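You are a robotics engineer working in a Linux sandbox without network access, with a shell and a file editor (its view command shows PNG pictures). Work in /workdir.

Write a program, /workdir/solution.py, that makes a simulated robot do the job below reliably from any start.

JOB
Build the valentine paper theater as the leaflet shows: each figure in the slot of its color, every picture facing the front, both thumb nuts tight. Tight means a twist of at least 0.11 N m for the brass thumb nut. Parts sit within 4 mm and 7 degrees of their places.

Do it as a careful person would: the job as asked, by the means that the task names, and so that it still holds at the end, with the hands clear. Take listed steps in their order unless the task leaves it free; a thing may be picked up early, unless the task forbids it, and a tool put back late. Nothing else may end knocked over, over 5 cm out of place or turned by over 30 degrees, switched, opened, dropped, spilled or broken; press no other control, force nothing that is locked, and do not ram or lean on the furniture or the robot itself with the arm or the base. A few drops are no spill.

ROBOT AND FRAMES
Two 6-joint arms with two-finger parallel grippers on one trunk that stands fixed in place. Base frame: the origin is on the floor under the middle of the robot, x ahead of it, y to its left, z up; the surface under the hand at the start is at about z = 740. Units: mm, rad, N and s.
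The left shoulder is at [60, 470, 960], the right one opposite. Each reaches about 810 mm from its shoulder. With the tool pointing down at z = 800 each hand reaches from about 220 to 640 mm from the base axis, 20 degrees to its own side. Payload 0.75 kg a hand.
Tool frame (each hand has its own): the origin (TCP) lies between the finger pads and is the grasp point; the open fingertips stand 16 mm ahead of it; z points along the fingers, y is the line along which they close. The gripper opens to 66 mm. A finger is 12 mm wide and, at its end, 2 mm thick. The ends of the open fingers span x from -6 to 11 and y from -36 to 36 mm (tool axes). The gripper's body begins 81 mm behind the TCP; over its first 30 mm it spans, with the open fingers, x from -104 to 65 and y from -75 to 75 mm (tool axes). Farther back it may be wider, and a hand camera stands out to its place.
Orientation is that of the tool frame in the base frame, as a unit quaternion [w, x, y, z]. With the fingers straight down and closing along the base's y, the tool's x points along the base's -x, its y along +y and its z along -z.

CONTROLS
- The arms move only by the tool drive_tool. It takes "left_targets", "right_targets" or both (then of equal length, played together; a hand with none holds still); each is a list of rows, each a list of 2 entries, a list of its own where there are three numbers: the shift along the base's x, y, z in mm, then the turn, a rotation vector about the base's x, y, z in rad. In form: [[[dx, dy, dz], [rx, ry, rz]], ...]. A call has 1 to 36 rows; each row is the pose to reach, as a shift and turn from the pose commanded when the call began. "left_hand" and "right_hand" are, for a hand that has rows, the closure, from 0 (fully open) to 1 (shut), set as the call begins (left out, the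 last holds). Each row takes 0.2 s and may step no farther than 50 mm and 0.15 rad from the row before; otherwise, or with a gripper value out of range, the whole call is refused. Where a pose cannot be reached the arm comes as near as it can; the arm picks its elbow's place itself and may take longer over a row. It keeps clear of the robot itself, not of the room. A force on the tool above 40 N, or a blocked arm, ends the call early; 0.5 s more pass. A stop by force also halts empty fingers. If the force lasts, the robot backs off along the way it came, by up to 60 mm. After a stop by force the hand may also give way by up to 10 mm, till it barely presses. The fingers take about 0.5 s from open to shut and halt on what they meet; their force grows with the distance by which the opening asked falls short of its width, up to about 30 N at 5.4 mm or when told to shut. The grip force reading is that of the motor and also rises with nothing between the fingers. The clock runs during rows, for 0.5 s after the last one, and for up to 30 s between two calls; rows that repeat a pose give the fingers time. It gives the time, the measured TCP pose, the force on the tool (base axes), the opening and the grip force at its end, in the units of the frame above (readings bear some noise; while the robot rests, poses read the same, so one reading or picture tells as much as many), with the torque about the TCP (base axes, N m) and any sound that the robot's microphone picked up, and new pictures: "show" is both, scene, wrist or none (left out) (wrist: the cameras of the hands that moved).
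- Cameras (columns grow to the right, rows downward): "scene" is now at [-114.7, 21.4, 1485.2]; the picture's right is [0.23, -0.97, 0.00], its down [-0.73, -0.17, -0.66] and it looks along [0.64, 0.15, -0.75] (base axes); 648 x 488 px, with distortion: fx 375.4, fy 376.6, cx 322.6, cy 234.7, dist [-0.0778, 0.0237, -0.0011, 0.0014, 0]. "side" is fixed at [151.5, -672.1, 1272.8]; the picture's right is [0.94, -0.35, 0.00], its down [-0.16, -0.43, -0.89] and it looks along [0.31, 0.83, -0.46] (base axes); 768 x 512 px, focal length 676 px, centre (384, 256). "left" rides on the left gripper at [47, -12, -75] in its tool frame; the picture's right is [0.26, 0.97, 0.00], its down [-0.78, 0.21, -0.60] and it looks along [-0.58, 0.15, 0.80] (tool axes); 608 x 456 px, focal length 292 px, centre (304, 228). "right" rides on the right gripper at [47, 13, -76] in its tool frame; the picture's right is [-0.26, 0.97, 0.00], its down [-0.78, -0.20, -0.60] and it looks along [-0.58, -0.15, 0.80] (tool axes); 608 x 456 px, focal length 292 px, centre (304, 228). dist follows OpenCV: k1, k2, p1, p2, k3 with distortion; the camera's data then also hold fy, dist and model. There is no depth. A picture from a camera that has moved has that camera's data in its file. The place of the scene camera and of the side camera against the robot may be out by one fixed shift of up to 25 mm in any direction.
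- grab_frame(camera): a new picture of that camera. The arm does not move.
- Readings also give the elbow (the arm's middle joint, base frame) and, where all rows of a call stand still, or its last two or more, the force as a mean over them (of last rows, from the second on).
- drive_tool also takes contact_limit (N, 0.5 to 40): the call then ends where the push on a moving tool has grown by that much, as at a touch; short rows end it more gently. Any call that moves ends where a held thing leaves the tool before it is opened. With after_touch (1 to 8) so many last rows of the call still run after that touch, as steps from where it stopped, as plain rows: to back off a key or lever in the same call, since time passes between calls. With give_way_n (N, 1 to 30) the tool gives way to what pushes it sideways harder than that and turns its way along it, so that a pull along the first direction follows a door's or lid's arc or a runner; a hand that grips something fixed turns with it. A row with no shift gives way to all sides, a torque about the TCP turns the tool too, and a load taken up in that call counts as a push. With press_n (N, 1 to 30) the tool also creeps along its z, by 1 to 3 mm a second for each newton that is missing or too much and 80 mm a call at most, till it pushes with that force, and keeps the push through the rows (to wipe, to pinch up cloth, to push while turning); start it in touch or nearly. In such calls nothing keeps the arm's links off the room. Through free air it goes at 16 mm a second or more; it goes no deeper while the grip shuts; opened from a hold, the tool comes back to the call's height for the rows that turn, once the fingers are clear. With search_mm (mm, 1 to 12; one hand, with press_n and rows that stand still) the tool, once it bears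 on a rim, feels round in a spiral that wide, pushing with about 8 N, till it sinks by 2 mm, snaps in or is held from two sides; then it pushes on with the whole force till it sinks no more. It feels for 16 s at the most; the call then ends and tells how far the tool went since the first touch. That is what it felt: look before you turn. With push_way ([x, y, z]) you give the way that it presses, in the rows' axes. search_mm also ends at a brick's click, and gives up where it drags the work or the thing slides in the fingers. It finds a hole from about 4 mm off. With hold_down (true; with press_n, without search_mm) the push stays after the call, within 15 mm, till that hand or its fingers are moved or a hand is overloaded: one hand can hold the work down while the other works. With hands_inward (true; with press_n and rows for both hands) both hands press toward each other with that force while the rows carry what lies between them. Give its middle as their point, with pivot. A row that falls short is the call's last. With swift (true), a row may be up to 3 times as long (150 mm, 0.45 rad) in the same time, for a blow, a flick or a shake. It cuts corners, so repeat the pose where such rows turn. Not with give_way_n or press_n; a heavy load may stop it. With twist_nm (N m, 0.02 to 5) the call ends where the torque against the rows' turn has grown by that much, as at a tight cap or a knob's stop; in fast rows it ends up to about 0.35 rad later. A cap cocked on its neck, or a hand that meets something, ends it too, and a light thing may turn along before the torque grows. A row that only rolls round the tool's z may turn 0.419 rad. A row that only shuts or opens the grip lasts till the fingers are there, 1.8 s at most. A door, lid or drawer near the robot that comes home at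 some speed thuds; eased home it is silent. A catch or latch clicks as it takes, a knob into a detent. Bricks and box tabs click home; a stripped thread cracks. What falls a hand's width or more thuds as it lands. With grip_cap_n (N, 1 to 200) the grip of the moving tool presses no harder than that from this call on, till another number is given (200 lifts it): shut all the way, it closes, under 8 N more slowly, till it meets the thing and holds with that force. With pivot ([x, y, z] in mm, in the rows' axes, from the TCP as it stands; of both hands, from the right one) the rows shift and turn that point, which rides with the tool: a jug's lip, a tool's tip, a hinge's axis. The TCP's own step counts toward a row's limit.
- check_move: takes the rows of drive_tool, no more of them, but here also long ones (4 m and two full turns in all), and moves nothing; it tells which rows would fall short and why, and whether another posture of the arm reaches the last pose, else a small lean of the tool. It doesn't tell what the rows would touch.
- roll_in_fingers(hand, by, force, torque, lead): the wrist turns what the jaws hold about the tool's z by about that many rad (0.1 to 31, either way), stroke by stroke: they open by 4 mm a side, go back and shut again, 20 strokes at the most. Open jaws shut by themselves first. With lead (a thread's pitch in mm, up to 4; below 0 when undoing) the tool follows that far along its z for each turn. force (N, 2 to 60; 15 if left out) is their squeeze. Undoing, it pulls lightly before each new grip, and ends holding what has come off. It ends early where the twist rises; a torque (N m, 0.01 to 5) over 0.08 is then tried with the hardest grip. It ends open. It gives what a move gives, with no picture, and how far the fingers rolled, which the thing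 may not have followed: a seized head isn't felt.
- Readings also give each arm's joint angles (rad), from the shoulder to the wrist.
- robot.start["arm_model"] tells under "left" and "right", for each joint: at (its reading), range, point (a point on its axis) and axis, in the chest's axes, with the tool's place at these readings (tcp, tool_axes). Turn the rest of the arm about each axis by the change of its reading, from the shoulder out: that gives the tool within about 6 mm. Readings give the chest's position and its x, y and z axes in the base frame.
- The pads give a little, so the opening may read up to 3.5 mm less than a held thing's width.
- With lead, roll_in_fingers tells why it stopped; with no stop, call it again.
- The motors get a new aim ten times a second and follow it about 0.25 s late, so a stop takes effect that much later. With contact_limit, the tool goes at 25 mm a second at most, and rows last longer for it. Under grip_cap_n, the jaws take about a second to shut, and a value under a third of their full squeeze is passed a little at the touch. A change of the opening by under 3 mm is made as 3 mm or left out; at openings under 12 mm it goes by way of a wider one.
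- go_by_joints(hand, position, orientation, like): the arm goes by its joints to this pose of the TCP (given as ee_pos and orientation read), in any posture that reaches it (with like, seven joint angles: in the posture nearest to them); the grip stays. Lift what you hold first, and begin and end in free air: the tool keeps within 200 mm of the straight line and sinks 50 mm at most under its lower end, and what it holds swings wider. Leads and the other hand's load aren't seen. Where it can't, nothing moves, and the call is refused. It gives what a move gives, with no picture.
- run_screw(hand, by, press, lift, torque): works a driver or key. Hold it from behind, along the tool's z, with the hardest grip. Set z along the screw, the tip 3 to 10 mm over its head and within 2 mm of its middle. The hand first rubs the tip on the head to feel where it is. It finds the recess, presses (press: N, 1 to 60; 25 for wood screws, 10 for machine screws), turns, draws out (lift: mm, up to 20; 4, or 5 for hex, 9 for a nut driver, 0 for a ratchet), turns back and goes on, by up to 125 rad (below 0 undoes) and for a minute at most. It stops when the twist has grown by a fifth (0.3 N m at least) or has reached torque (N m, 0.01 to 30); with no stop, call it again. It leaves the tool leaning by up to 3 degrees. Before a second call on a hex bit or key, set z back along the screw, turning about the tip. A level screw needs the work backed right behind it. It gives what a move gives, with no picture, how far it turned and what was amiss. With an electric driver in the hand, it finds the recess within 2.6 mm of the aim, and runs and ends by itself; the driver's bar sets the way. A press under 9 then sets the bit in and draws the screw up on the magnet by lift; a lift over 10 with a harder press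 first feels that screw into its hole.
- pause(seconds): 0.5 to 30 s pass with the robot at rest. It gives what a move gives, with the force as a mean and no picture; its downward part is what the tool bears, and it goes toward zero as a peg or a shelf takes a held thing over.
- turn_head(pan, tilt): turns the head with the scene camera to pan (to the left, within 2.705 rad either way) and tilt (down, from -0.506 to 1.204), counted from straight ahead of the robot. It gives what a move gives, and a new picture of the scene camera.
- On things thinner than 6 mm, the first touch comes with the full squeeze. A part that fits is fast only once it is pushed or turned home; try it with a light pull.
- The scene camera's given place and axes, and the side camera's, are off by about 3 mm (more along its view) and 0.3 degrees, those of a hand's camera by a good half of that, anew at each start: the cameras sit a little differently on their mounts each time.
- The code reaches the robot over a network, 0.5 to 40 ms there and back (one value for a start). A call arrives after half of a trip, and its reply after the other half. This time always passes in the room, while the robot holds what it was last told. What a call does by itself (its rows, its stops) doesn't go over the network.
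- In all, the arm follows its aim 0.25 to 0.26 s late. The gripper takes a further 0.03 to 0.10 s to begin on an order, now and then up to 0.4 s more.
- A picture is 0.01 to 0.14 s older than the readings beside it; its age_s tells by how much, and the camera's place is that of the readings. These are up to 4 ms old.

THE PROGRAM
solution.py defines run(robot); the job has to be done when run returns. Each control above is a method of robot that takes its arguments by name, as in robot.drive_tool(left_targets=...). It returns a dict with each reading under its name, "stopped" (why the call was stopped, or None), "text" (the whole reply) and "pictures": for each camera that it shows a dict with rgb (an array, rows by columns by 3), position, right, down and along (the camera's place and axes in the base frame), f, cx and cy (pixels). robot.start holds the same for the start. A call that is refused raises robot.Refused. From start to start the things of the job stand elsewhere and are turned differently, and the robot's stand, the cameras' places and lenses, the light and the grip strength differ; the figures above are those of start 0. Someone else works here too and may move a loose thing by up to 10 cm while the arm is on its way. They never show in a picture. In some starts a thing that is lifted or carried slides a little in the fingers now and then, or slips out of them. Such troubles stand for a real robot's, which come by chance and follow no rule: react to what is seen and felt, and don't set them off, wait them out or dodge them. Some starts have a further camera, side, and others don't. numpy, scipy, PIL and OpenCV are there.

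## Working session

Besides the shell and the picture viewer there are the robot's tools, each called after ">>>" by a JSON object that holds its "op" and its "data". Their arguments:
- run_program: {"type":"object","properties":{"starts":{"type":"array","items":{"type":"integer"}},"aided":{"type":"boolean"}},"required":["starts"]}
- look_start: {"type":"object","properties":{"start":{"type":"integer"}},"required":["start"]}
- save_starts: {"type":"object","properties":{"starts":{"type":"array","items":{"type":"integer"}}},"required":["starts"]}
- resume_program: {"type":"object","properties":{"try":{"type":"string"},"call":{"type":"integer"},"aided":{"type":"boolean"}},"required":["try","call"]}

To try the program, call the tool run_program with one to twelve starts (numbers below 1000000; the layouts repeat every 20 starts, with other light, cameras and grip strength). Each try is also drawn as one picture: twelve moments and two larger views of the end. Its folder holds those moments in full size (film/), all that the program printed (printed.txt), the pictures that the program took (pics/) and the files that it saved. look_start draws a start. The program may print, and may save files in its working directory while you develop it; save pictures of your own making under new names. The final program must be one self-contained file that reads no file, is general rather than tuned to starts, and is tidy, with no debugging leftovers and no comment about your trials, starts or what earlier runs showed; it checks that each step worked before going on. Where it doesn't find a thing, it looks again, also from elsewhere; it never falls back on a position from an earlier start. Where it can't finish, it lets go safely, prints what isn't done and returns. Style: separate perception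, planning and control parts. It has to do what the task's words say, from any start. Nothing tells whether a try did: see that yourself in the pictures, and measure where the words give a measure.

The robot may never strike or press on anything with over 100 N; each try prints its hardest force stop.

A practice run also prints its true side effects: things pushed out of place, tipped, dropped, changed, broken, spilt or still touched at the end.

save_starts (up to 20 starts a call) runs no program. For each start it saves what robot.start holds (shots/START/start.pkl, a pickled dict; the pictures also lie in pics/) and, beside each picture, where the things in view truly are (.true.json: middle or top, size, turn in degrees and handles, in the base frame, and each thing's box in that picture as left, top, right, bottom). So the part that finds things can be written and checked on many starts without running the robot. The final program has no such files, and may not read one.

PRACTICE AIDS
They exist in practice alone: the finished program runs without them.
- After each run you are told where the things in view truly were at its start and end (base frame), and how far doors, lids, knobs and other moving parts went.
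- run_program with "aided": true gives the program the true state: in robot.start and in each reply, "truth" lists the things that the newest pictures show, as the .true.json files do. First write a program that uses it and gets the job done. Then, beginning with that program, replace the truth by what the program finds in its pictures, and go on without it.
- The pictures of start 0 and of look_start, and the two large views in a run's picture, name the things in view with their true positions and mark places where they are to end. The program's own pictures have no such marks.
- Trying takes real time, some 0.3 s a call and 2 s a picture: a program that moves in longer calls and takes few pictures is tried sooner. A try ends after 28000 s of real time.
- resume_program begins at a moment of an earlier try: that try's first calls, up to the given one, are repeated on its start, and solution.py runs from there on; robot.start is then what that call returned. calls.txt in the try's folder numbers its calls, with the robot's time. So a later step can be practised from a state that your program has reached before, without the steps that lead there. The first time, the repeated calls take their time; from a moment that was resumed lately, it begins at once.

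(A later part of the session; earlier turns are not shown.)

>>> {"op": "run_program", "data": {"starts": [320,321,322,324,326,327,330,334,335,336], "aided": true}}

```text
start 320: the program ran to its end; ended at 131 s after 73 calls; force stops 0; side effects: none; picture: runs/028_start320/film.png
truly, at the start (base frame, mm): grooved side wall middle [535.0, 221.0, 826.0], turned -90.0 degrees; grooved side wall middle [535.0, -75.0, 826.0], turned 90.0 degrees; blue sky flat middle [590.0, -199.0, 810.0], turned -90.0 degrees; green garden flat middle [492.0, 345.0, 810.0], turned -90.0 degrees; pink hearts flat middle [490.0, -199.0, 810.0], turned -90.0 degrees; red curtain flat middle [590.0, 345.0, 810.0], turned -90.0 degrees; bear figure middle [390.0, -237.0, 790.0], turned -90.0 degrees; puppy figure middle [390.0, 382.0, 792.0], turned -90.0 degrees; lamb figure middle [355.0, 308.0, 786.0], turned -90.0 degrees; mail box figure middle [355.0, -162.0, 781.0], turned -90.0 degrees; yellow flower bush middle [390.0, -82.0, 768.0], turned -90.0 degrees; theater roof middle [341.0, 121.0, 766.0], turned 4.0 degrees; heart crest middle [390.0, 228.0, 783.0], turned -90.0 degrees; brass thumb nut middle [347.0, 217.0, 754.0], turned -45.0 degrees; brass thumb nut middle [336.0, -102.0, 754.0], turned 165.0 degrees; blue project board middle [460.0, 73.0, 752.0], turned -90.0 degrees
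truly, at the end (base frame, mm): grooved side wall middle [535.0, 221.0, 826.0], turned -90.0 degrees; grooved side wall middle [535.0, -75.0, 826.0], turned 90.0 degrees; blue sky flat middle [590.0, -199.0, 810.0], turned -90.0 degrees; green garden flat middle [493.0, 345.0, 810.0], turned -90.0 degrees; pink hearts flat middle [490.0, -199.0, 810.0], turned -90.0 degrees; red curtain flat middle [590.0, 345.0, 810.0], turned -90.0 degrees; bear figure middle [390.0, -237.0, 790.0], turned -90.0 degrees; puppy figure middle [390.0, 382.0, 792.0], turned -90.0 degrees; lamb figure middle [355.0, 308.0, 786.0], turned -90.0 degrees; mail box figure middle [355.0, -162.0, 781.0], turned -90.0 degrees; yellow flower bush middle [337.0, -47.0, 749.0], turned -150.0 degrees; theater roof middle [341.0, 121.0, 766.0], turned 4.0 degrees; heart crest middle [390.0, 228.0, 783.0], turned -90.0 degrees; brass thumb nut middle [347.0, 217.0, 754.0], turned -45.0 degrees; brass thumb nut middle [336.0, -102.0, 754.0], turned 165.0 degrees
Trouble: dropped
Trouble: no hand can bring the bush to its place
Trouble: no hand can bring the bush to its place
Trouble: no hand can bring the bush to its place
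Trouble: no hand can bring the bush to its place
Trouble: no hand can bring the bush to its place
GAVE UP

start 321: the program ran to its end; ended at 367 s after 145 calls; force stops 0; side effects: none; picture: runs/028_start321/film.png
truly, at the start (base frame, mm): grooved side wall middle [535.0, 171.0, 826.0], turned -90.0 degrees; grooved side wall middle [535.0, -125.0, 826.0], turned 90.0 degrees; blue sky flat middle [590.0, -249.0, 810.0], turned -90.0 degrees; green garden flat middle [492.0, 295.0, 810.0], turned -90.0 degrees; pink hearts flat middle [490.0, -249.0, 810.0], turned -90.0 degrees; red curtain flat middle [590.0, 295.0, 810.0], turned -90.0 degrees; bear figure middle [390.0, -287.0, 790.0], turned -90.0 degrees; puppy figure middle [390.0, 332.0, 792.0], turned -90.0 degrees; lamb figure middle [355.0, 258.0, 786.0], turned -90.0 degrees; mail box figure middle [355.0, -212.0, 781.0], turned -90.0 degrees; yellow flower bush middle [390.0, -132.0, 768.0], turned -90.0 degrees; theater roof middle [331.0, 32.0, 764.0], turned 130.0 degrees; heart crest middle [390.0, 178.0, 783.0], turned -90.0 degrees; brass thumb nut middle [320.0, 198.0, 754.0], turned 146.0 degrees; brass thumb nut middle [330.0, -112.0, 754.0], turned -90.0 degrees; blue project board middle [460.0, 23.0, 752.0], turned -90.0 degrees
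truly, at the end (base frame, mm): grooved side wall middle [535.0, 171.0, 826.0], turned -90.0 degrees; grooved side wall middle [535.0, -125.0, 826.0], turned 90.0 degrees; blue sky flat middle [590.0, -249.0, 810.0], turned -90.0 degrees; green garden flat middle [494.0, 295.0, 810.0], turned -90.0 degrees; pink hearts flat middle [490.0, -249.0, 810.0], turned -90.0 degrees; red curtain flat middle [590.0, 295.0, 810.0], turned -90.0 degrees; bear figure middle [390.0, -287.0, 790.0], turned -90.0 degrees; puppy figure middle [390.0, 332.0, 792.0], turned -90.0 degrees; lamb figure middle [355.0, 258.0, 786.0], turned -90.0 degrees; mail box figure middle [355.0, -212.0, 781.0], turned -90.0 degrees; yellow flower bush middle [257.0, -402.0, 741.0], turned -166.0 degrees; theater roof middle [331.0, 32.0, 764.0], turned 130.0 degrees; heart crest middle [390.0, 178.0, 783.0], turned -90.0 degrees; brass thumb nut middle [320.0, 198.0, 754.0], turned 146.0 degrees; brass thumb nut middle [330.0, -112.0, 754.0], turned -90.0 degrees
Trouble: dropped
Trouble: the fingers did not get the bush
Trouble: the bush is not where it was seen
Trouble: the bush is not to be seen
Trouble: the bush is not to be seen
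Trouble: the bush is not to be seen
GAVE UP

start 322: the program ran to its end; ended at 447 s after 166 calls; force stops 0; side effects: none; picture: runs/028_start322/film.png
truly, at the start (base frame, mm): grooved side wall middle [485.0, 171.0, 826.0], turned -90.0 degrees; grooved side wall middle [485.0, -125.0, 826.0], turned 90.0 degrees; blue sky flat middle [540.0, -249.0, 810.0], turned -90.0 degrees; green garden flat middle [442.0, 295.0, 810.0], turned -90.0 degrees; pink hearts flat middle [440.0, -249.0, 810.0], turned -90.0 degrees; red curtain flat middle [540.0, 295.0, 810.0], turned -90.0 degrees; bear figure middle [340.0, -287.0, 790.0], turned -90.0 degrees; puppy figure middle [340.0, 332.0, 792.0], turned -90.0 degrees; lamb figure middle [305.0, 258.0, 786.0], turned -90.0 degrees; mail box figure middle [305.0, -212.0, 781.0], turned -90.0 degrees; yellow flower bush middle [340.0, -132.0, 768.0], turned -90.0 degrees; theater roof middle [310.0, 23.0, 766.0], turned -90.0 degrees; heart crest middle [340.0, 178.0, 783.0], turned -90.0 degrees; brass thumb nut middle [270.0, 228.0, 754.0], turned -153.0 degrees; brass thumb nut middle [260.0, -111.0, 754.0], turned 157.0 degrees; theater stage middle [451.0, 23.0, 756.0], turned -90.0 degrees
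truly, at the end (base frame, mm): grooved side wall middle [485.0, 171.0, 826.0], turned -90.0 degrees; grooved side wall middle [484.0, -125.0, 826.0], turned 90.0 degrees; blue sky flat middle [539.0, -249.0, 810.0], turned -90.0 degrees; green garden flat middle [442.0, 295.0, 810.0], turned -90.0 degrees; pink hearts flat middle [439.0, -249.0, 810.0], turned -90.0 degrees; red curtain flat middle [540.0, 295.0, 810.0], turned -90.0 degrees; bear figure middle [339.0, -287.0, 790.0], turned -90.0 degrees; puppy figure middle [340.0, 332.0, 792.0], turned -90.0 degrees; lamb figure middle [305.0, 258.0, 786.0], turned -90.0 degrees; mail box figure middle [304.0, -212.0, 781.0], turned -90.0 degrees; yellow flower bush middle [302.0, -141.0, 749.0], turned -85.0 degrees; theater roof middle [309.0, 23.0, 766.0], turned -90.0 degrees; heart crest middle [340.0, 178.0, 783.0], turned -90.0 degrees; brass thumb nut middle [270.0, 228.0, 754.0], turned -153.0 degrees; brass thumb nut middle [259.0, -111.0, 754.0], turned 157.0 degrees; blue project board middle [409.0, 23.0, 752.0], turned -90.0 degrees
Trouble: dropped
Trouble: dropped
Trouble: the bush is not to be seen
TIME

start 324: the program ran to its end; ended at 437 s after 174 calls; force stops 0; side effects: none; picture: runs/028_start324/film.png
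truly, at the start (base frame, mm): grooved side wall middle [535.0, 171.0, 826.0], turned -90.0 degrees; grooved side wall middle [535.0, -125.0, 826.0], turned 90.0 degrees; blue sky flat middle [590.0, -249.0, 810.0], turned -90.0 degrees; green garden flat middle [492.0, 295.0, 810.0], turned -90.0 degrees; pink hearts flat middle [490.0, -249.0, 810.0], turned -90.0 degrees; red curtain flat middle [590.0, 295.0, 810.0], turned -90.0 degrees; bear figure middle [390.0, -287.0, 790.0], turned -90.0 degrees; puppy figure middle [390.0, 332.0, 792.0], turned -90.0 degrees; lamb figure middle [355.0, 258.0, 786.0], turned -90.0 degrees; mail box figure middle [355.0, -212.0, 781.0], turned -90.0 degrees; yellow flower bush middle [390.0, -132.0, 768.0], turned -90.0 degrees; theater roof middle [289.0, 35.0, 756.0], turned 82.0 degrees; heart crest middle [390.0, 178.0, 783.0], turned -90.0 degrees; brass thumb nut middle [351.0, 184.0, 754.0], turned -56.0 degrees; brass thumb nut middle [334.0, -129.0, 754.0], turned -134.0 degrees; blue project board middle [460.0, 23.0, 752.0], turned -90.0 degrees
truly, at the end (base frame, mm): grooved side wall middle [535.0, 171.0, 826.0], turned -90.0 degrees; grooved side wall middle [535.0, -125.0, 826.0], turned 90.0 degrees; blue sky flat middle [590.0, -249.0, 810.0], turned -90.0 degrees; green garden flat middle [494.0, 295.0, 810.0], turned -90.0 degrees; pink hearts flat middle [490.0, -249.0, 810.0], turned -90.0 degrees; red curtain flat middle [590.0, 295.0, 810.0], turned -90.0 degrees; bear figure middle [390.0, -287.0, 790.0], turned -90.0 degrees; puppy figure middle [390.0, 332.0, 792.0], turned -90.0 degrees; lamb figure middle [355.0, 258.0, 786.0], turned -90.0 degrees; mail box figure middle [355.0, -212.0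, 781.0], turned -90.0 degrees; yellow flower bush middle [352.0, -252.0, 749.0], turned 16.0 degrees; theater roof middle [289.0, 35.0, 756.0], turned 82.0 degrees; heart crest middle [390.0, 178.0, 783.0], turned -90.0 degrees; brass thumb nut middle [351.0, 184.0, 754.0], turned -56.0 degrees; brass thumb nut middle [334.0, -129.0, 754.0], turned -134.0 degrees
Trouble: dropped
Trouble: the bush is not to be seen
Trouble: the fingers did not get the bush
Trouble: the bush is not where it was seen
TIME

start 326: the program ran to its end; ended at 433 s after 157 calls; force stops 0; side effects: none; picture: runs/028_start326/film.png
truly, at the start (base frame, mm): grooved side wall middle [635.0, 121.0, 826.0], turned -90.0 degrees; grooved side wall middle [635.0, -175.0, 826.0], turned 90.0 degrees; blue sky flat middle [690.0, -299.0, 810.0], turned -90.0 degrees; green garden flat middle [592.0, 245.0, 810.0], turned -90.0 degrees; pink hearts flat middle [590.0, -299.0, 810.0], turned -90.0 degrees; red curtain flat middle [690.0, 245.0, 810.0], turned -90.0 degrees; bear figure middle [490.0, -337.0, 790.0], turned -90.0 degrees; puppy figure middle [490.0, 282.0, 792.0], turned -90.0 degrees; lamb figure middle [455.0, 208.0, 786.0], turned -90.0 degrees; mail box figure middle [455.0, -262.0, 781.0], turned -90.0 degrees; yellow flower bush middle [490.0, -182.0, 768.0], turned -90.0 degrees; theater roof middle [469.0, -28.0, 766.0], turned -105.0 degrees; heart crest middle [490.0, 128.0, 783.0], turned -90.0 degrees; brass thumb nut middle [430.0, 108.0, 754.0], turned -90.0 degrees; brass thumb nut middle [415.0, -206.0, 754.0], turned -153.0 degrees; blue project board middle [560.0, -27.0, 752.0], turned -90.0 degrees
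truly, at the end (base frame, mm): grooved side wall middle [635.0, 121.0, 826.0], turned -90.0 degrees; grooved side wall middle [635.0, -175.0, 826.0], turned 90.0 degrees; blue sky flat middle [690.0, -299.0, 810.0], turned -90.0 degrees; green garden flat middle [592.0, 245.0, 810.0], turned -90.0 degrees; pink hearts flat middle [590.0, -299.0, 810.0], turned -90.0 degrees; red curtain flat middle [690.0, 245.0, 810.0], turned -90.0 degrees; bear figure middle [490.0, -337.0, 790.0], turned -90.0 degrees; puppy figure middle [490.0, 282.0, 792.0], turned -90.0 degrees; lamb figure middle [455.0, 208.0, 786.0], turned -90.0 degrees; mail box figure middle [455.0, -262.0, 781.0], turned -90.0 degrees; yellow flower bush middle [440.0, -386.0, 749.0], turned 21.0 degrees; theater roof middle [469.0, -28.0, 766.0], turned -105.0 degrees; heart crest middle [490.0, 128.0, 783.0], turned -90.0 degrees; brass thumb nut middle [430.0, 108.0, 754.0], turned -90.0 degrees; brass thumb nut middle [415.0, -206.0, 754.0], turned -153.0 degrees; blue project board middle [560.0, -27.0, 752.0], turned -90.0 degrees
Trouble: dropped
Trouble: the right arm stopped: stopped in row 8 (right hand): the held thing left the tool; the commanded pose is now the measured one
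Trouble: the bush is not to be seen
TIME

start 327: the program ran to its end; ended at 410 s after 179 calls; force stops 0; side effects: none; picture: runs/028_start327/film.png
truly, at the start (base frame, mm): grooved side wall middle [535.0, 121.0, 826.0], turned -90.0 degrees; grooved side wall middle [535.0, -175.0, 826.0], turned 90.0 degrees; blue sky flat middle [590.0, -299.0, 810.0], turned -90.0 degrees; green garden flat middle [492.0, 245.0, 810.0], turned -90.0 degrees; pink hearts flat middle [490.0, -299.0, 810.0], turned -90.0 degrees; red curtain flat middle [590.0, 245.0, 810.0], turned -90.0 degrees; bear figure middle [390.0, -337.0, 790.0], turned -90.0 degrees; puppy figure middle [390.0, 282.0, 792.0], turned -90.0 degrees; lamb figure middle [355.0, 208.0, 786.0], turned -90.0 degrees; mail box figure middle [355.0, -262.0, 781.0], turned -90.0 degrees; yellow flower bush middle [390.0, -182.0, 768.0], turned -90.0 degrees; theater roof middle [351.0, -31.0, 766.0], turned -112.0 degrees; heart crest middle [390.0, 128.0, 783.0], turned -90.0 degrees; brass thumb nut middle [330.0, 108.0, 754.0], turned -90.0 degrees; brass thumb nut middle [314.0, -192.0, 754.0], turned 36.0 degrees; blue project board middle [460.0, -27.0, 752.0], turned -90.0 degrees
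truly, at the end (base frame, mm): grooved side wall middle [535.0, 121.0, 826.0], turned -90.0 degrees; grooved side wall middle [535.0, -175.0, 826.0], turned 90.0 degrees; blue sky flat middle [590.0, -299.0, 810.0], turned -90.0 degrees; green garden flat middle [493.0, 245.0, 810.0], turned -90.0 degrees; pink hearts flat middle [490.0, -299.0, 810.0], turned -90.0 degrees; red curtain flat middle [590.0, 245.0, 810.0], turned -90.0 degrees; bear figure middle [390.0, -337.0, 790.0], turned -90.0 degrees; puppy figure middle [390.0, 282.0, 792.0], turned -90.0 degrees; lamb figure middle [355.0, 208.0, 786.0], turned -90.0 degrees; mail box figure middle [355.0, -262.0, 781.0], turned -90.0 degrees; yellow flower bush middle [297.0, -402.0, 746.0], turned 127.0 degrees; theater roof middle [351.0, -31.0, 766.0], turned -112.0 degrees; heart crest middle [390.0, 128.0, 783.0], turned -90.0 degrees; brass thumb nut middle [330.0, 108.0, 754.0], turned -90.0 degrees; brass thumb nut middle [314.0, -192.0, 754.0], turned 36.0 degrees
Trouble: dropped
Trouble: dropped
Trouble: the fingers did not get the bush
Trouble: the bush is not where it was seen
Trouble: the bush is not to be seen
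Trouble: the bush is not to be seen
GAVE UP

start 330: the program ran to its end; ended at 431 s after 186 calls; force stops 0; side effects: none; picture: runs/028_start330/film.png
truly, at the start (base frame, mm): grooved side wall middle [585.0, 171.0, 826.0], turned -90.0 degrees; grooved side wall middle [585.0, -125.0, 826.0], turned 90.0 degrees; blue sky flat middle [640.0, -249.0, 810.0], turned -90.0 degrees; green garden flat middle [542.0, 295.0, 810.0], turned -90.0 degrees; pink hearts flat middle [540.0, -249.0, 810.0], turned -90.0 degrees; red curtain flat middle [640.0, 295.0, 810.0], turned -90.0 degrees; bear figure middle [440.0, -287.0, 790.0], turned -90.0 degrees; puppy figure middle [440.0, 332.0, 792.0], turned -90.0 degrees; lamb figure middle [405.0, 258.0, 786.0], turned -90.0 degrees; mail box figure middle [405.0, -212.0, 781.0], turned -90.0 degrees; yellow flower bush middle [440.0, -132.0, 768.0], turned -90.0 degrees; theater roof middle [410.0, 23.0, 766.0], turned -90.0 degrees; heart crest middle [440.0, 178.0, 783.0], turned -90.0 degrees; brass thumb nut middle [391.0, 146.0, 754.0], turned 144.0 degrees; brass thumb nut middle [377.0, -159.0, 754.0], turned 98.0 degrees; blue project board middle [510.0, 23.0, 752.0], turned -90.0 degrees
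truly, at the end (base frame, mm): grooved side wall middle [585.0, 171.0, 826.0], turned -90.0 degrees; grooved side wall middle [585.0, -125.0, 826.0], turned 90.0 degrees; blue sky flat middle [640.0, -249.0, 810.0], turned -90.0 degrees; green garden flat middle [544.0, 295.0, 810.0], turned -90.0 degrees; pink hearts flat middle [540.0, -249.0, 810.0], turned -90.0 degrees; red curtain flat middle [640.0, 295.0, 810.0], turned -90.0 degrees; bear figure middle [440.0, -287.0, 790.0], turned -90.0 degrees; puppy figure middle [440.0, 332.0, 792.0], turned -90.0 degrees; lamb figure middle [405.0, 258.0, 786.0], turned -90.0 degrees; mail box figure middle [405.0, -212.0, 781.0], turned -90.0 degrees; yellow flower bush middle [458.0, -137.0, 758.0], turned -87.0 degrees; theater roof middle [410.0, 23.0, 766.0], turned -90.0 degrees; heart crest middle [440.0, 178.0, 783.0], turned -90.0 degrees; brass thumb nut middle [391.0, 146.0, 754.0], turned 144.0 degrees; brass thumb nut middle [377.0, -159.0, 754.0], turned 98.0 degrees
Trouble: dropped
Trouble: dropped
Trouble: the bush is not to be seen
Trouble: the bush is not to be seen
TIME

start 334: the program ran to its end; ended at 355 s after 162 calls; force stops 1, the hardest at 40 N; side effects: none; picture: runs/028_start334/film.png
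truly, at the start (base frame, mm): grooved side wall middle [585.0, 171.0, 826.0], turned -90.0 degrees; grooved side wall middle [585.0, -125.0, 826.0], turned 90.0 degrees; blue sky flat middle [640.0, -249.0, 810.0], turned -90.0 degrees; green garden flat middle [542.0, 295.0, 810.0], turned -90.0 degrees; pink hearts flat middle [540.0, -249.0, 810.0], turned -90.0 degrees; red curtain flat middle [640.0, 295.0, 810.0], turned -90.0 degrees; bear figure middle [440.0, -287.0, 790.0], turned -90.0 degrees; puppy figure middle [440.0, 332.0, 792.0], turned -90.0 degrees; lamb figure middle [405.0, 258.0, 786.0], turned -90.0 degrees; mail box figure middle [405.0, -212.0, 781.0], turned -90.0 degrees; yellow flower bush middle [440.0, -132.0, 768.0], turned -90.0 degrees; theater roof middle [410.0, 23.0, 766.0], turned -90.0 degrees; heart crest middle [440.0, 178.0, 783.0], turned -90.0 degrees; brass thumb nut middle [380.0, 158.0, 754.0], turned -90.0 degrees; brass thumb nut middle [385.0, -150.0, 754.0], turned -34.0 degrees; blue project board middle [510.0, 23.0, 752.0], turned -90.0 degrees
truly, at the end (base frame, mm): grooved side wall middle [585.0, 171.0, 826.0], turned -90.0 degrees; grooved side wall middle [585.0, -125.0, 826.0], turned 90.0 degrees; blue sky flat middle [640.0, -249.0, 810.0], turned -90.0 degrees; green garden flat middle [544.0, 295.0, 810.0], turned -90.0 degrees; pink hearts flat middle [540.0, -249.0, 810.0], turned -90.0 degrees; red curtain flat middle [640.0, 295.0, 810.0], turned -90.0 degrees; bear figure middle [440.0, -287.0, 790.0], turned -90.0 degrees; puppy figure middle [440.0, 333.0, 792.0], turned -90.0 degrees; lamb figure middle [405.0, 258.0, 786.0], turned -90.0 degrees; mail box figure middle [405.0, -212.0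, 781.0], turned -90.0 degrees; yellow flower bush middle [423.0, -252.0, 749.0], turned -39.0 degrees; theater roof middle [410.0, 23.0, 766.0], turned -90.0 degrees; heart crest middle [440.0, 178.0, 783.0], turned -90.0 degrees; brass thumb nut middle [380.0, 158.0, 754.0], turned -90.0 degrees; brass thumb nut middle [379.0, -153.0, 754.0], turned -48.0 degrees
Trouble: dropped
Trouble: the fingers did not get the bush
Trouble: the bush is not where it was seen
Trouble: the right arm stopped: stopped in row 1 (right hand): the force on the tool passed its limit at 40 N (the readings are from after the stop); the commanded pose is now the measured one
Trouble: no hand can get at the bush
Trouble: no hand can get at the bush
GAVE UP

start 335: the program ran to its end; ended at 288 s after 152 calls; force stops 1, the hardest at 40 N; side effects: none; picture: runs/028_start335/film.png
truly, at the start (base frame, mm): grooved side wall middle [635.0, 121.0, 826.0], turned -90.0 degrees; grooved side wall middle [635.0, -175.0, 826.0], turned 90.0 degrees; blue sky flat middle [690.0, -299.0, 810.0], turned -90.0 degrees; green garden flat middle [592.0, 245.0, 810.0], turned -90.0 degrees; pink hearts flat middle [590.0, -299.0, 810.0], turned -90.0 degrees; red curtain flat middle [690.0, 245.0, 810.0], turned -90.0 degrees; bear figure middle [490.0, -337.0, 790.0], turned -90.0 degrees; puppy figure middle [490.0, 282.0, 792.0], turned -90.0 degrees; lamb figure middle [455.0, 208.0, 786.0], turned -90.0 degrees; mail box figure middle [455.0, -262.0, 781.0], turned -90.0 degrees; yellow flower bush middle [490.0, -182.0, 768.0], turned -90.0 degrees; theater roof middle [460.0, -27.0, 766.0], turned -90.0 degrees; heart crest middle [490.0, 128.0, 783.0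], turned -90.0 degrees; brass thumb nut middle [425.0, 142.0, 754.0], turned -119.0 degrees; brass thumb nut middle [430.0, -162.0, 754.0], turned -90.0 degrees; blue project board middle [560.0, -27.0, 752.0], turned -90.0 degrees
truly, at the end (base frame, mm): grooved side wall middle [635.0, 122.0, 826.0], turned -90.0 degrees; grooved side wall middle [636.0, -174.0, 826.0], turned 90.0 degrees; blue sky flat middle [691.0, -298.0, 810.0], turned -90.0 degrees; green garden flat middle [590.0, 246.0, 810.0], turned -90.0 degrees; pink hearts flat middle [591.0, -298.0, 810.0], turned -90.0 degrees; red curtain flat middle [690.0, 246.0, 810.0], turned -90.0 degrees; bear figure middle [491.0, -337.0, 790.0], turned -90.0 degrees; puppy figure middle [490.0, 283.0, 792.0], turned -90.0 degrees; lamb figure middle [455.0, 208.0, 786.0], turned -90.0 degrees; mail box figure middle [456.0, -262.0, 781.0], turned -90.0 degrees; yellow flower bush middle [429.0, -296.0, 749.0], turned 77.0 degrees; theater roof middle [461.0, -27.0, 766.0], turned -90.0 degrees; heart crest middle [490.0, 128.0, 783.0], turned -90.0 degrees; brass thumb nut middle [425.0, 142.0, 754.0], turned -118.0 degrees; brass thumb nut middle [423.0, -166.0, 754.0], turned -117.0 degrees; blue project board middle [561.0, -27.0, 752.0], turned -90.0 degrees
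Trouble: dropped
Trouble: the fingers did not get the bush
Trouble: the fingers did not get the bush
Trouble: the fingers did not get the bush
Trouble: the right arm stopped: stopped in row 1 (right hand): the force on the tool passed its limit at 40 N (the readings are from after the stop); the commanded pose is now the measured one
Trouble: the bush is not where it was seen
GAVE UP

start 336: the program ran to its end; ended at 431 s after 161 calls; force stops 0; side effects: none; picture: runs/028_start336/film.png
truly, at the start (base frame, mm): grooved side wall middle [535.0, 221.0, 826.0], turned -90.0 degrees; grooved side wall middle [535.0, -75.0, 826.0], turned 90.0 degrees; blue sky flat middle [590.0, -199.0, 810.0], turned -90.0 degrees; green garden flat middle [492.0, 345.0, 810.0], turned -90.0 degrees; pink hearts flat middle [490.0, -199.0, 810.0], turned -90.0 degrees; red curtain flat middle [590.0, 345.0, 810.0], turned -90.0 degrees; bear figure middle [390.0, -237.0, 790.0], turned -90.0 degrees; puppy figure middle [390.0, 382.0, 792.0], turned -90.0 degrees; lamb figure middle [355.0, 308.0, 786.0], turned -90.0 degrees; mail box figure middle [355.0, -162.0, 781.0], turned -90.0 degrees; yellow flower bush middle [390.0, -82.0, 768.0], turned -90.0 degrees; theater roof middle [360.0, 73.0, 766.0], turned -90.0 degrees; heart crest middle [390.0, 228.0, 783.0], turned -90.0 degrees; brass thumb nut middle [310.0, 247.0, 754.0], turned 109.0 degrees; brass thumb nut middle [323.0, -106.0, 754.0], turned -30.0 degrees; blue project board middle [460.0, 73.0, 752.0], turned -90.0 degrees
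truly, at the end (base frame, mm): grooved side wall middle [535.0, 221.0, 826.0], turned -90.0 degrees; grooved side wall middle [535.0, -75.0, 826.0], turned 90.0 degrees; blue sky flat middle [590.0, -199.0, 810.0], turned -90.0 degrees; green garden flat middle [493.0, 345.0, 810.0], turned -90.0 degrees; pink hearts flat middle [490.0, -199.0, 810.0], turned -90.0 degrees; red curtain flat middle [590.0, 345.0, 810.0], turned -90.0 degrees; bear figure middle [390.0, -237.0, 790.0], turned -90.0 degrees; puppy figure middle [390.0, 382.0, 792.0], turned -90.0 degrees; lamb figure middle [355.0, 308.0, 786.0], turned -90.0 degrees; mail box figure middle [355.0, -162.0, 781.0], turned -90.0 degrees; yellow flower bush middle [345.0, -50.0, 749.0], turned -91.0 degrees; theater roof middle [360.0, 73.0, 766.0], turned -90.0 degrees; heart crest middle [390.0, 228.0, 783.0], turned -90.0 degrees; brass thumb nut middle [310.0, 247.0, 754.0], turned 109.0 degrees; brass thumb nut middle [323.0, -106.0, 754.0], turned -30.0 degrees; blue project board middle [460.0, 73.0, 752.0], turned -90.0 degrees
Trouble: dropped
Trouble: the bush is not to be seen
TIME
```

```bash
cd /workdir; ls; ls runs | tail -15; wc -l src/*.py; ls bak
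```

```text
__pycache__
bak
dev
pics
runs
shots
solution.py
src
start0
tmp
027_start307
027_start308
027_start309
027_start310
027_start311
028_start320
028_start321
028_start322
028_start324
028_start326
028_start327
028_start330
028_start334
028_start335
028_start336
   103 src/a_math.py
    88 src/b_shape.py
   181 src/c_kit.py
   216 src/d_vision.py
   120 src/e_belief.py
   128 src/f_arm.py
   226 src/g_world.py
   168 src/h_plan.py
   478 src/i_jobs.py
   165 src/j_hand.py
   367 src/k_skills.py
   279 src/l_run.py
  2519 total
c5a
src_025
src_026
src_028
src_2129
src_c7a
```

```bash
cd /workdir; cat src/l_run.py
```

```text
# ============================================================================
# The job from start to end
# ============================================================================

class Crew:
    TRIES = 7

    def __init__(self, robot):
        self.robot, self.world = robot, World(robot.start)
        self.hands = {arm: Hand(robot, self.world, name) for name, arm in self.world.arms.items()}
        self.planner, self.handling, self.done = Planner(self.world), None, []

    def head_view(self):
        return View(self.robot.grab_frame(camera="scene")["pictures"]["scene"], self.world.head)

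    def look_from_head(self, *doubts):
        return self.world.see(self.head_view(), *doubts)

    def park(self):
        upper, lower = sorted(self.hands.values(), key=lambda hand: -hand.aim[2, 3])
        with suppress(NoWay):
            upper.park()
        lower.park()
        upper.park()

    def find_board(self):
        """Seek the board in the first picture, and then with the head turned other ways."""
        picture = self.robot.start["pictures"]["scene"]
        for pan, tilt in ((0, 0.9), (0.3, 0.8), (-0.3, 0.8), (0, 0.7), (None, None)):
            merit = agreement(self.world.find_board(picture))
            say('board', merit, six(self.world.trunk.pose))  # dev
            if merit > 0.4:
                return
            if pan is not None:
                picture = self.robot.turn_head(pan=pan, tilt=tilt)["pictures"]["scene"]
        raise Trouble("the board is not to be seen")

    def survey(self):
        """Find the board, and learn from a few looks at it how each arm truly stands."""
        self.find_board()
        for arm, hand in self.hands.items():
            self.world.calibrate_camera(arm, View(self.robot.start["pictures"][arm.name], arm.camera))
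            hand.synchronise()
        for arm, hand in self.hands.items():
            self.hands[self.world.other(arm)].park()
            for tool in (pose((-110, arm.side * 170, 1000), from_front(20)),
                         pose((-60, arm.side * 150, 960), from_front(30)),
                         pose((-50, arm.side * 110, 950), from_side(arm.side, 40))):
                hand.travel(within_reach(arm, tool))
                seen = hand.look()
                say('calibrate', agreement(seen), arm.state[3:9] * 1e3)  # dev
        self.look_round()

    def views(self):
        """Views of the whole board: from the head with both hands out of the way, then from each free hand."""
        self.park()
        yield self.head_view()
        for arm, hand in self.hands.items():
            if not self.world.held_by(arm):
                hand.order_opening(66)
                for x, y in ((-170, 110), (-120, 260)):
                    hand.travel(within_reach(arm, pose((x, arm.side * y, 1010), from_front(-5))))
                    yield hand.picture()
                hand.park()

    def loose_parts(self):
        return [job.part for job in self.planner.jobs if job.turns > 1 and job.part.parent is None]

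    def look_round(self):
        """Find the stage and the parts that lie loose anew."""
        world, loose = self.world, self.loose_parts()
        world.unplaced.update(loose)
        for view in self.views():
            stage_found = world.find_stage(view)
            for part in loose:
                if part in world.unplaced:
                    world.find_loose(view, part)
            if stage_found and not world.unplaced.intersection(loose):
                break
        nuts = [part for part in loose if part.name.endswith("nut")]
        found = sorted((nut.pose for nut in nuts if nut not in world.unplaced), key=lambda place: -place[1, 3])
        if len(found) == 2:
            for nut, place in zip(nuts, found):
                nut.put(None, place, (2, 2, 0), 0)
        self.planner.forget()

    def glance(self):
        """Check from the head that nothing loose has been moved."""
        seen = self.look_from_head()
        things = [thing for thing in [self.world.stage] + self.loose_parts() if thing in seen]
        say('glance', *[np.round(seen[thing], 2) for thing in things])  # dev
        if any(seen[thing][0] > 8 and seen[thing][1] < 0.25 for thing in things):
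            self.look_round()

    def regroup(self):
        """After a step that did not work: draw the hands back and find things anew."""
        for arm, hand in self.hands.items():
            part = self.world.held_by(arm)
            if part and self.handling.holds():
                continue
            if part:
                self.handling.note_loss()
            if arm.pose[2, 3] < 940:
                hand.open_to(min(66, arm.opening + 8))
                hand.back_off()
        self.world.trunk.loosen((4, 4, 0), (0, 0, 0.4), pose())
        self.look_round()

    def park_roof(self):
        job, stage = self.planner.roof, self.world.stage.pose
        grip = cheapest(job.grips, lambda one: (one.cost, self.planner.pick(job, one, stage)[0],
                                                stretch_cost(spare_reach(one.arm, Planner.ROOF_REST @ one.tool))))[1]
        if grip is None:
            raise Trouble("no hand can move the roof out of the way")
        self.handling = Handling(self, job, grip)
        self.handling.take(*self.planner.pick(job, grip, stage)[1])
        self.handling.put_down(Planner.ROOF_REST)
        self.planner.forget()

    def look_for_fallen(self, job):
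        """Look down, from close by, on where the bush is thought to be. Tells whether it was found."""
        part, target = job.part, apply(job.part.pose, EZ * BUSH_MIDDLE)
        hand = self.hands[self.world.arms["left" if target[1] > 0 else "right"]]
        other = self.world.other(hand.arm)
        self.hands[other].park()
        busy = arm_points(other, other.pose, 66)
        hand.watch(np.r_[target[:2], BOARD_TOP + 15], EZ, busy, busy)
        self.world.lose(part)
        self.world.find_fallen(hand.picture(), part, job.stand)
        return part not in self.world.unplaced

    def seek_fallen(self, job):
        """Seek the bush where it was let go, and then all over the board."""
        if self.look_for_fallen(job):
            return
        for view in self.views():
            self.world.find_fallen(view, job.part, job.stand)
            if job.part not in self.world.unplaced and self.look_for_fallen(job):
                return
        raise Trouble("the %s is not to be seen" % job.part.name)

    def drag(self, part, arm, tool, shift):
        """Press the fingertips on a part and draw it over the mat."""
        hand, over = self.hands[arm], shifted(tool, EZ * 20)
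        self.hands[self.world.other(arm)].park()
        hand.order_opening(10)
        hand.travel(over)
        hand.look()
        hand.settle(over, 1.5)
        pressing = shifted(hand.aim, EZ * (BOARD_TOP - 21 - apply(part.pose, EZ * BUSH_MIDDLE)[2]))
        hand.glide(shifted(hand.aim, -EZ * 23), shifted(pressing, 1.15 * shift), pace=4)
        say('  dragged', shift, (arm.pose - tool)[:3, 3], arm.force)  # dev
        hand.glide(shifted(arm.pose, EZ * 30), pace=6)
        part.put(None, shifted(part.pose, shift), 0, 0)

    def rescue(self, job):
        """Find the bush if it has fallen, and lay it so that it can be taken to its slot."""
        for _ in range(8):
            if job.part in self.world.unplaced:
                self.seek_fallen(job)
                self.planner.forget()
            plan = job.lies() and Rescue(self.planner, job)
            say('RESCUE', apply(job.part.pose, EZ * BUSH_MIDDLE), 'top', job.part.pose[:3, 2], 'back', job.part.pose[2, 0])  # dev
            if not plan or plan.is_done():
                return
            move = plan.next_move()
            say('MOVE', move and (move[0].arm.name, 'lean', np.arcsin(move[0].tool[2, 2]) / DEG, move[1][:3, 3], move[1][:3, 2]))  # dev
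            if move:
                self.handling = Handling(self, job, move[0])
                self.handling.take()
                self.handling.put_down(move[1])
            else:
                self.drag(job.part, *plan.drag())
            self.world.lose(job.part)

    def make_way(self, job):
        for _ in range(8):
            pull = self.planner.better_place(job)
            if self.planner.roof_is_in_the_way(job):
                say('PARK ROOF')  # dev
                self.park_roof()
            elif pull:
                say('PULL', pull[0].arm.name, six(pull[0].tool), *[six(p)[[0, 1, 5]] for p in pull[1]])  # dev
                Pulling(self, pull[0]).run(pull[1])
            else:
                break

    def take_up(self, job):
        """Get the stage to where this job can be done, and the part into a hand."""
        if self.handling and self.handling.part.parent is self.handling.arm:
            self.handling.put_down(self.handling.origin)
        self.glance()
        if job.may_lie:
            self.rescue(job)
        if job.part in self.world.unplaced:
            raise Trouble("the %s is not to be seen" % job.part.name)
        self.make_way(job)
        grip = self.planner.choose(job, self.world.stage.pose)[1]
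        if grip is None:
            raise Trouble("no hand can bring the %s to its place" % job.part.name)
        say('JOB', job.part.name, grip.arm.name, self.planner.choose(job, self.world.stage.pose)[0], 'tilt', np.arccos(-grip.tool[2, 2]) / DEG, 'sweep', grip.sweep / DEG, 'drop', self.planner.fit(job, grip)[1], 'skew', self.planner.pick(job, grip, self.world.stage.pose)[1][1])  # dev
        self.handling = Handling(self, job, grip)
        if not (job.thread and job.part.parent is job.base):
            self.handling.take(*self.planner.pick(job, grip, self.world.stage.pose)[1])

    def inspect(self, job):
        """Look with each hand at a part on the stage. One that does not show there counts as lost."""
        part, looks = job.part, []
        target = apply(part.pose, (0, 0, part.shape.boxes[:, 1, 2].max() - 5))
        for arm, hand in self.hands.items():
            other = self.world.other(arm)
            busy = arm_points(other, other.pose, 66)
            hand.watch(target, EX, busy, busy)
            looks.append(hand.look(Doubt(self.world.stage, (4, 4, 0), (0, 0, 3)), job.doubt()))
            hand.park()
        say('inspect', six(inverse(job.seat_pose()) @ part.pose), *[np.round(s[part], 2) for s in looks])  # dev
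        if not shows(part, looks, 0.2):
            self.world.lose(part)
            raise Trouble("the %s is not on the stage" % part.name)

    def do(self, job):
        if job.part.parent is job.base:
            self.inspect(job)
            if job.sits() and not job.thread:
                return self.done.append(job)
        if not (isinstance(job.part.parent, Arm) and any(grip is self.handling.grip for grip in job.grips)):
            self.take_up(job)
        handling = self.handling
        if job.part.parent is handling.arm:
            handling.bring()
            handling.insert()
        if job.thread:
            Screwing(handling).run()
        handling.let_go()
        self.done.append(job)

    def put_stage_back(self, home):
        for tolerance in (10, 30, 30):
            pull = distance(self.world.stage.pose, home) > tolerance and self.planner.first_pull(None, [home])
            if pull:
                Pulling(self, pull[0]).run(pull[1])

    def persist(self, action, *details):
        """Try an action, and after each trouble regroup and try it again."""
        for attempt in range(self.TRIES):
            try:
                if attempt:
                    self.regroup()
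                return action(*details)
            except (Trouble, self.robot.Refused) as trouble:
                print("Trouble:", trouble)
                say('TROUBLE', trouble)  # dev
        raise Trouble("gave up")

    def finish(self):
        """Leave the hands empty and clear."""
        if self.handling and self.handling.part.parent is self.handling.arm:
            self.handling.put_down(self.handling.origin)
        self.park()


def run(robot):
    crew = Crew(robot)
    try:
        crew.persist(crew.survey)
        home = crew.world.stage.pose
        for job in crew.planner.jobs:
            crew.persist(crew.do, job)
        crew.persist(crew.put_stage_back, home)
    except Trouble as trouble:
        print("Trouble:", trouble)
    try:
        crew.persist(crew.finish)
    except Trouble:
        print("The hands could not be drawn clear.")
    missing = [job.part.name for job in crew.planner.jobs if job not in crew.done]
    print("Not done: " + ", ".join(missing) if missing else "The theater is built.")
```

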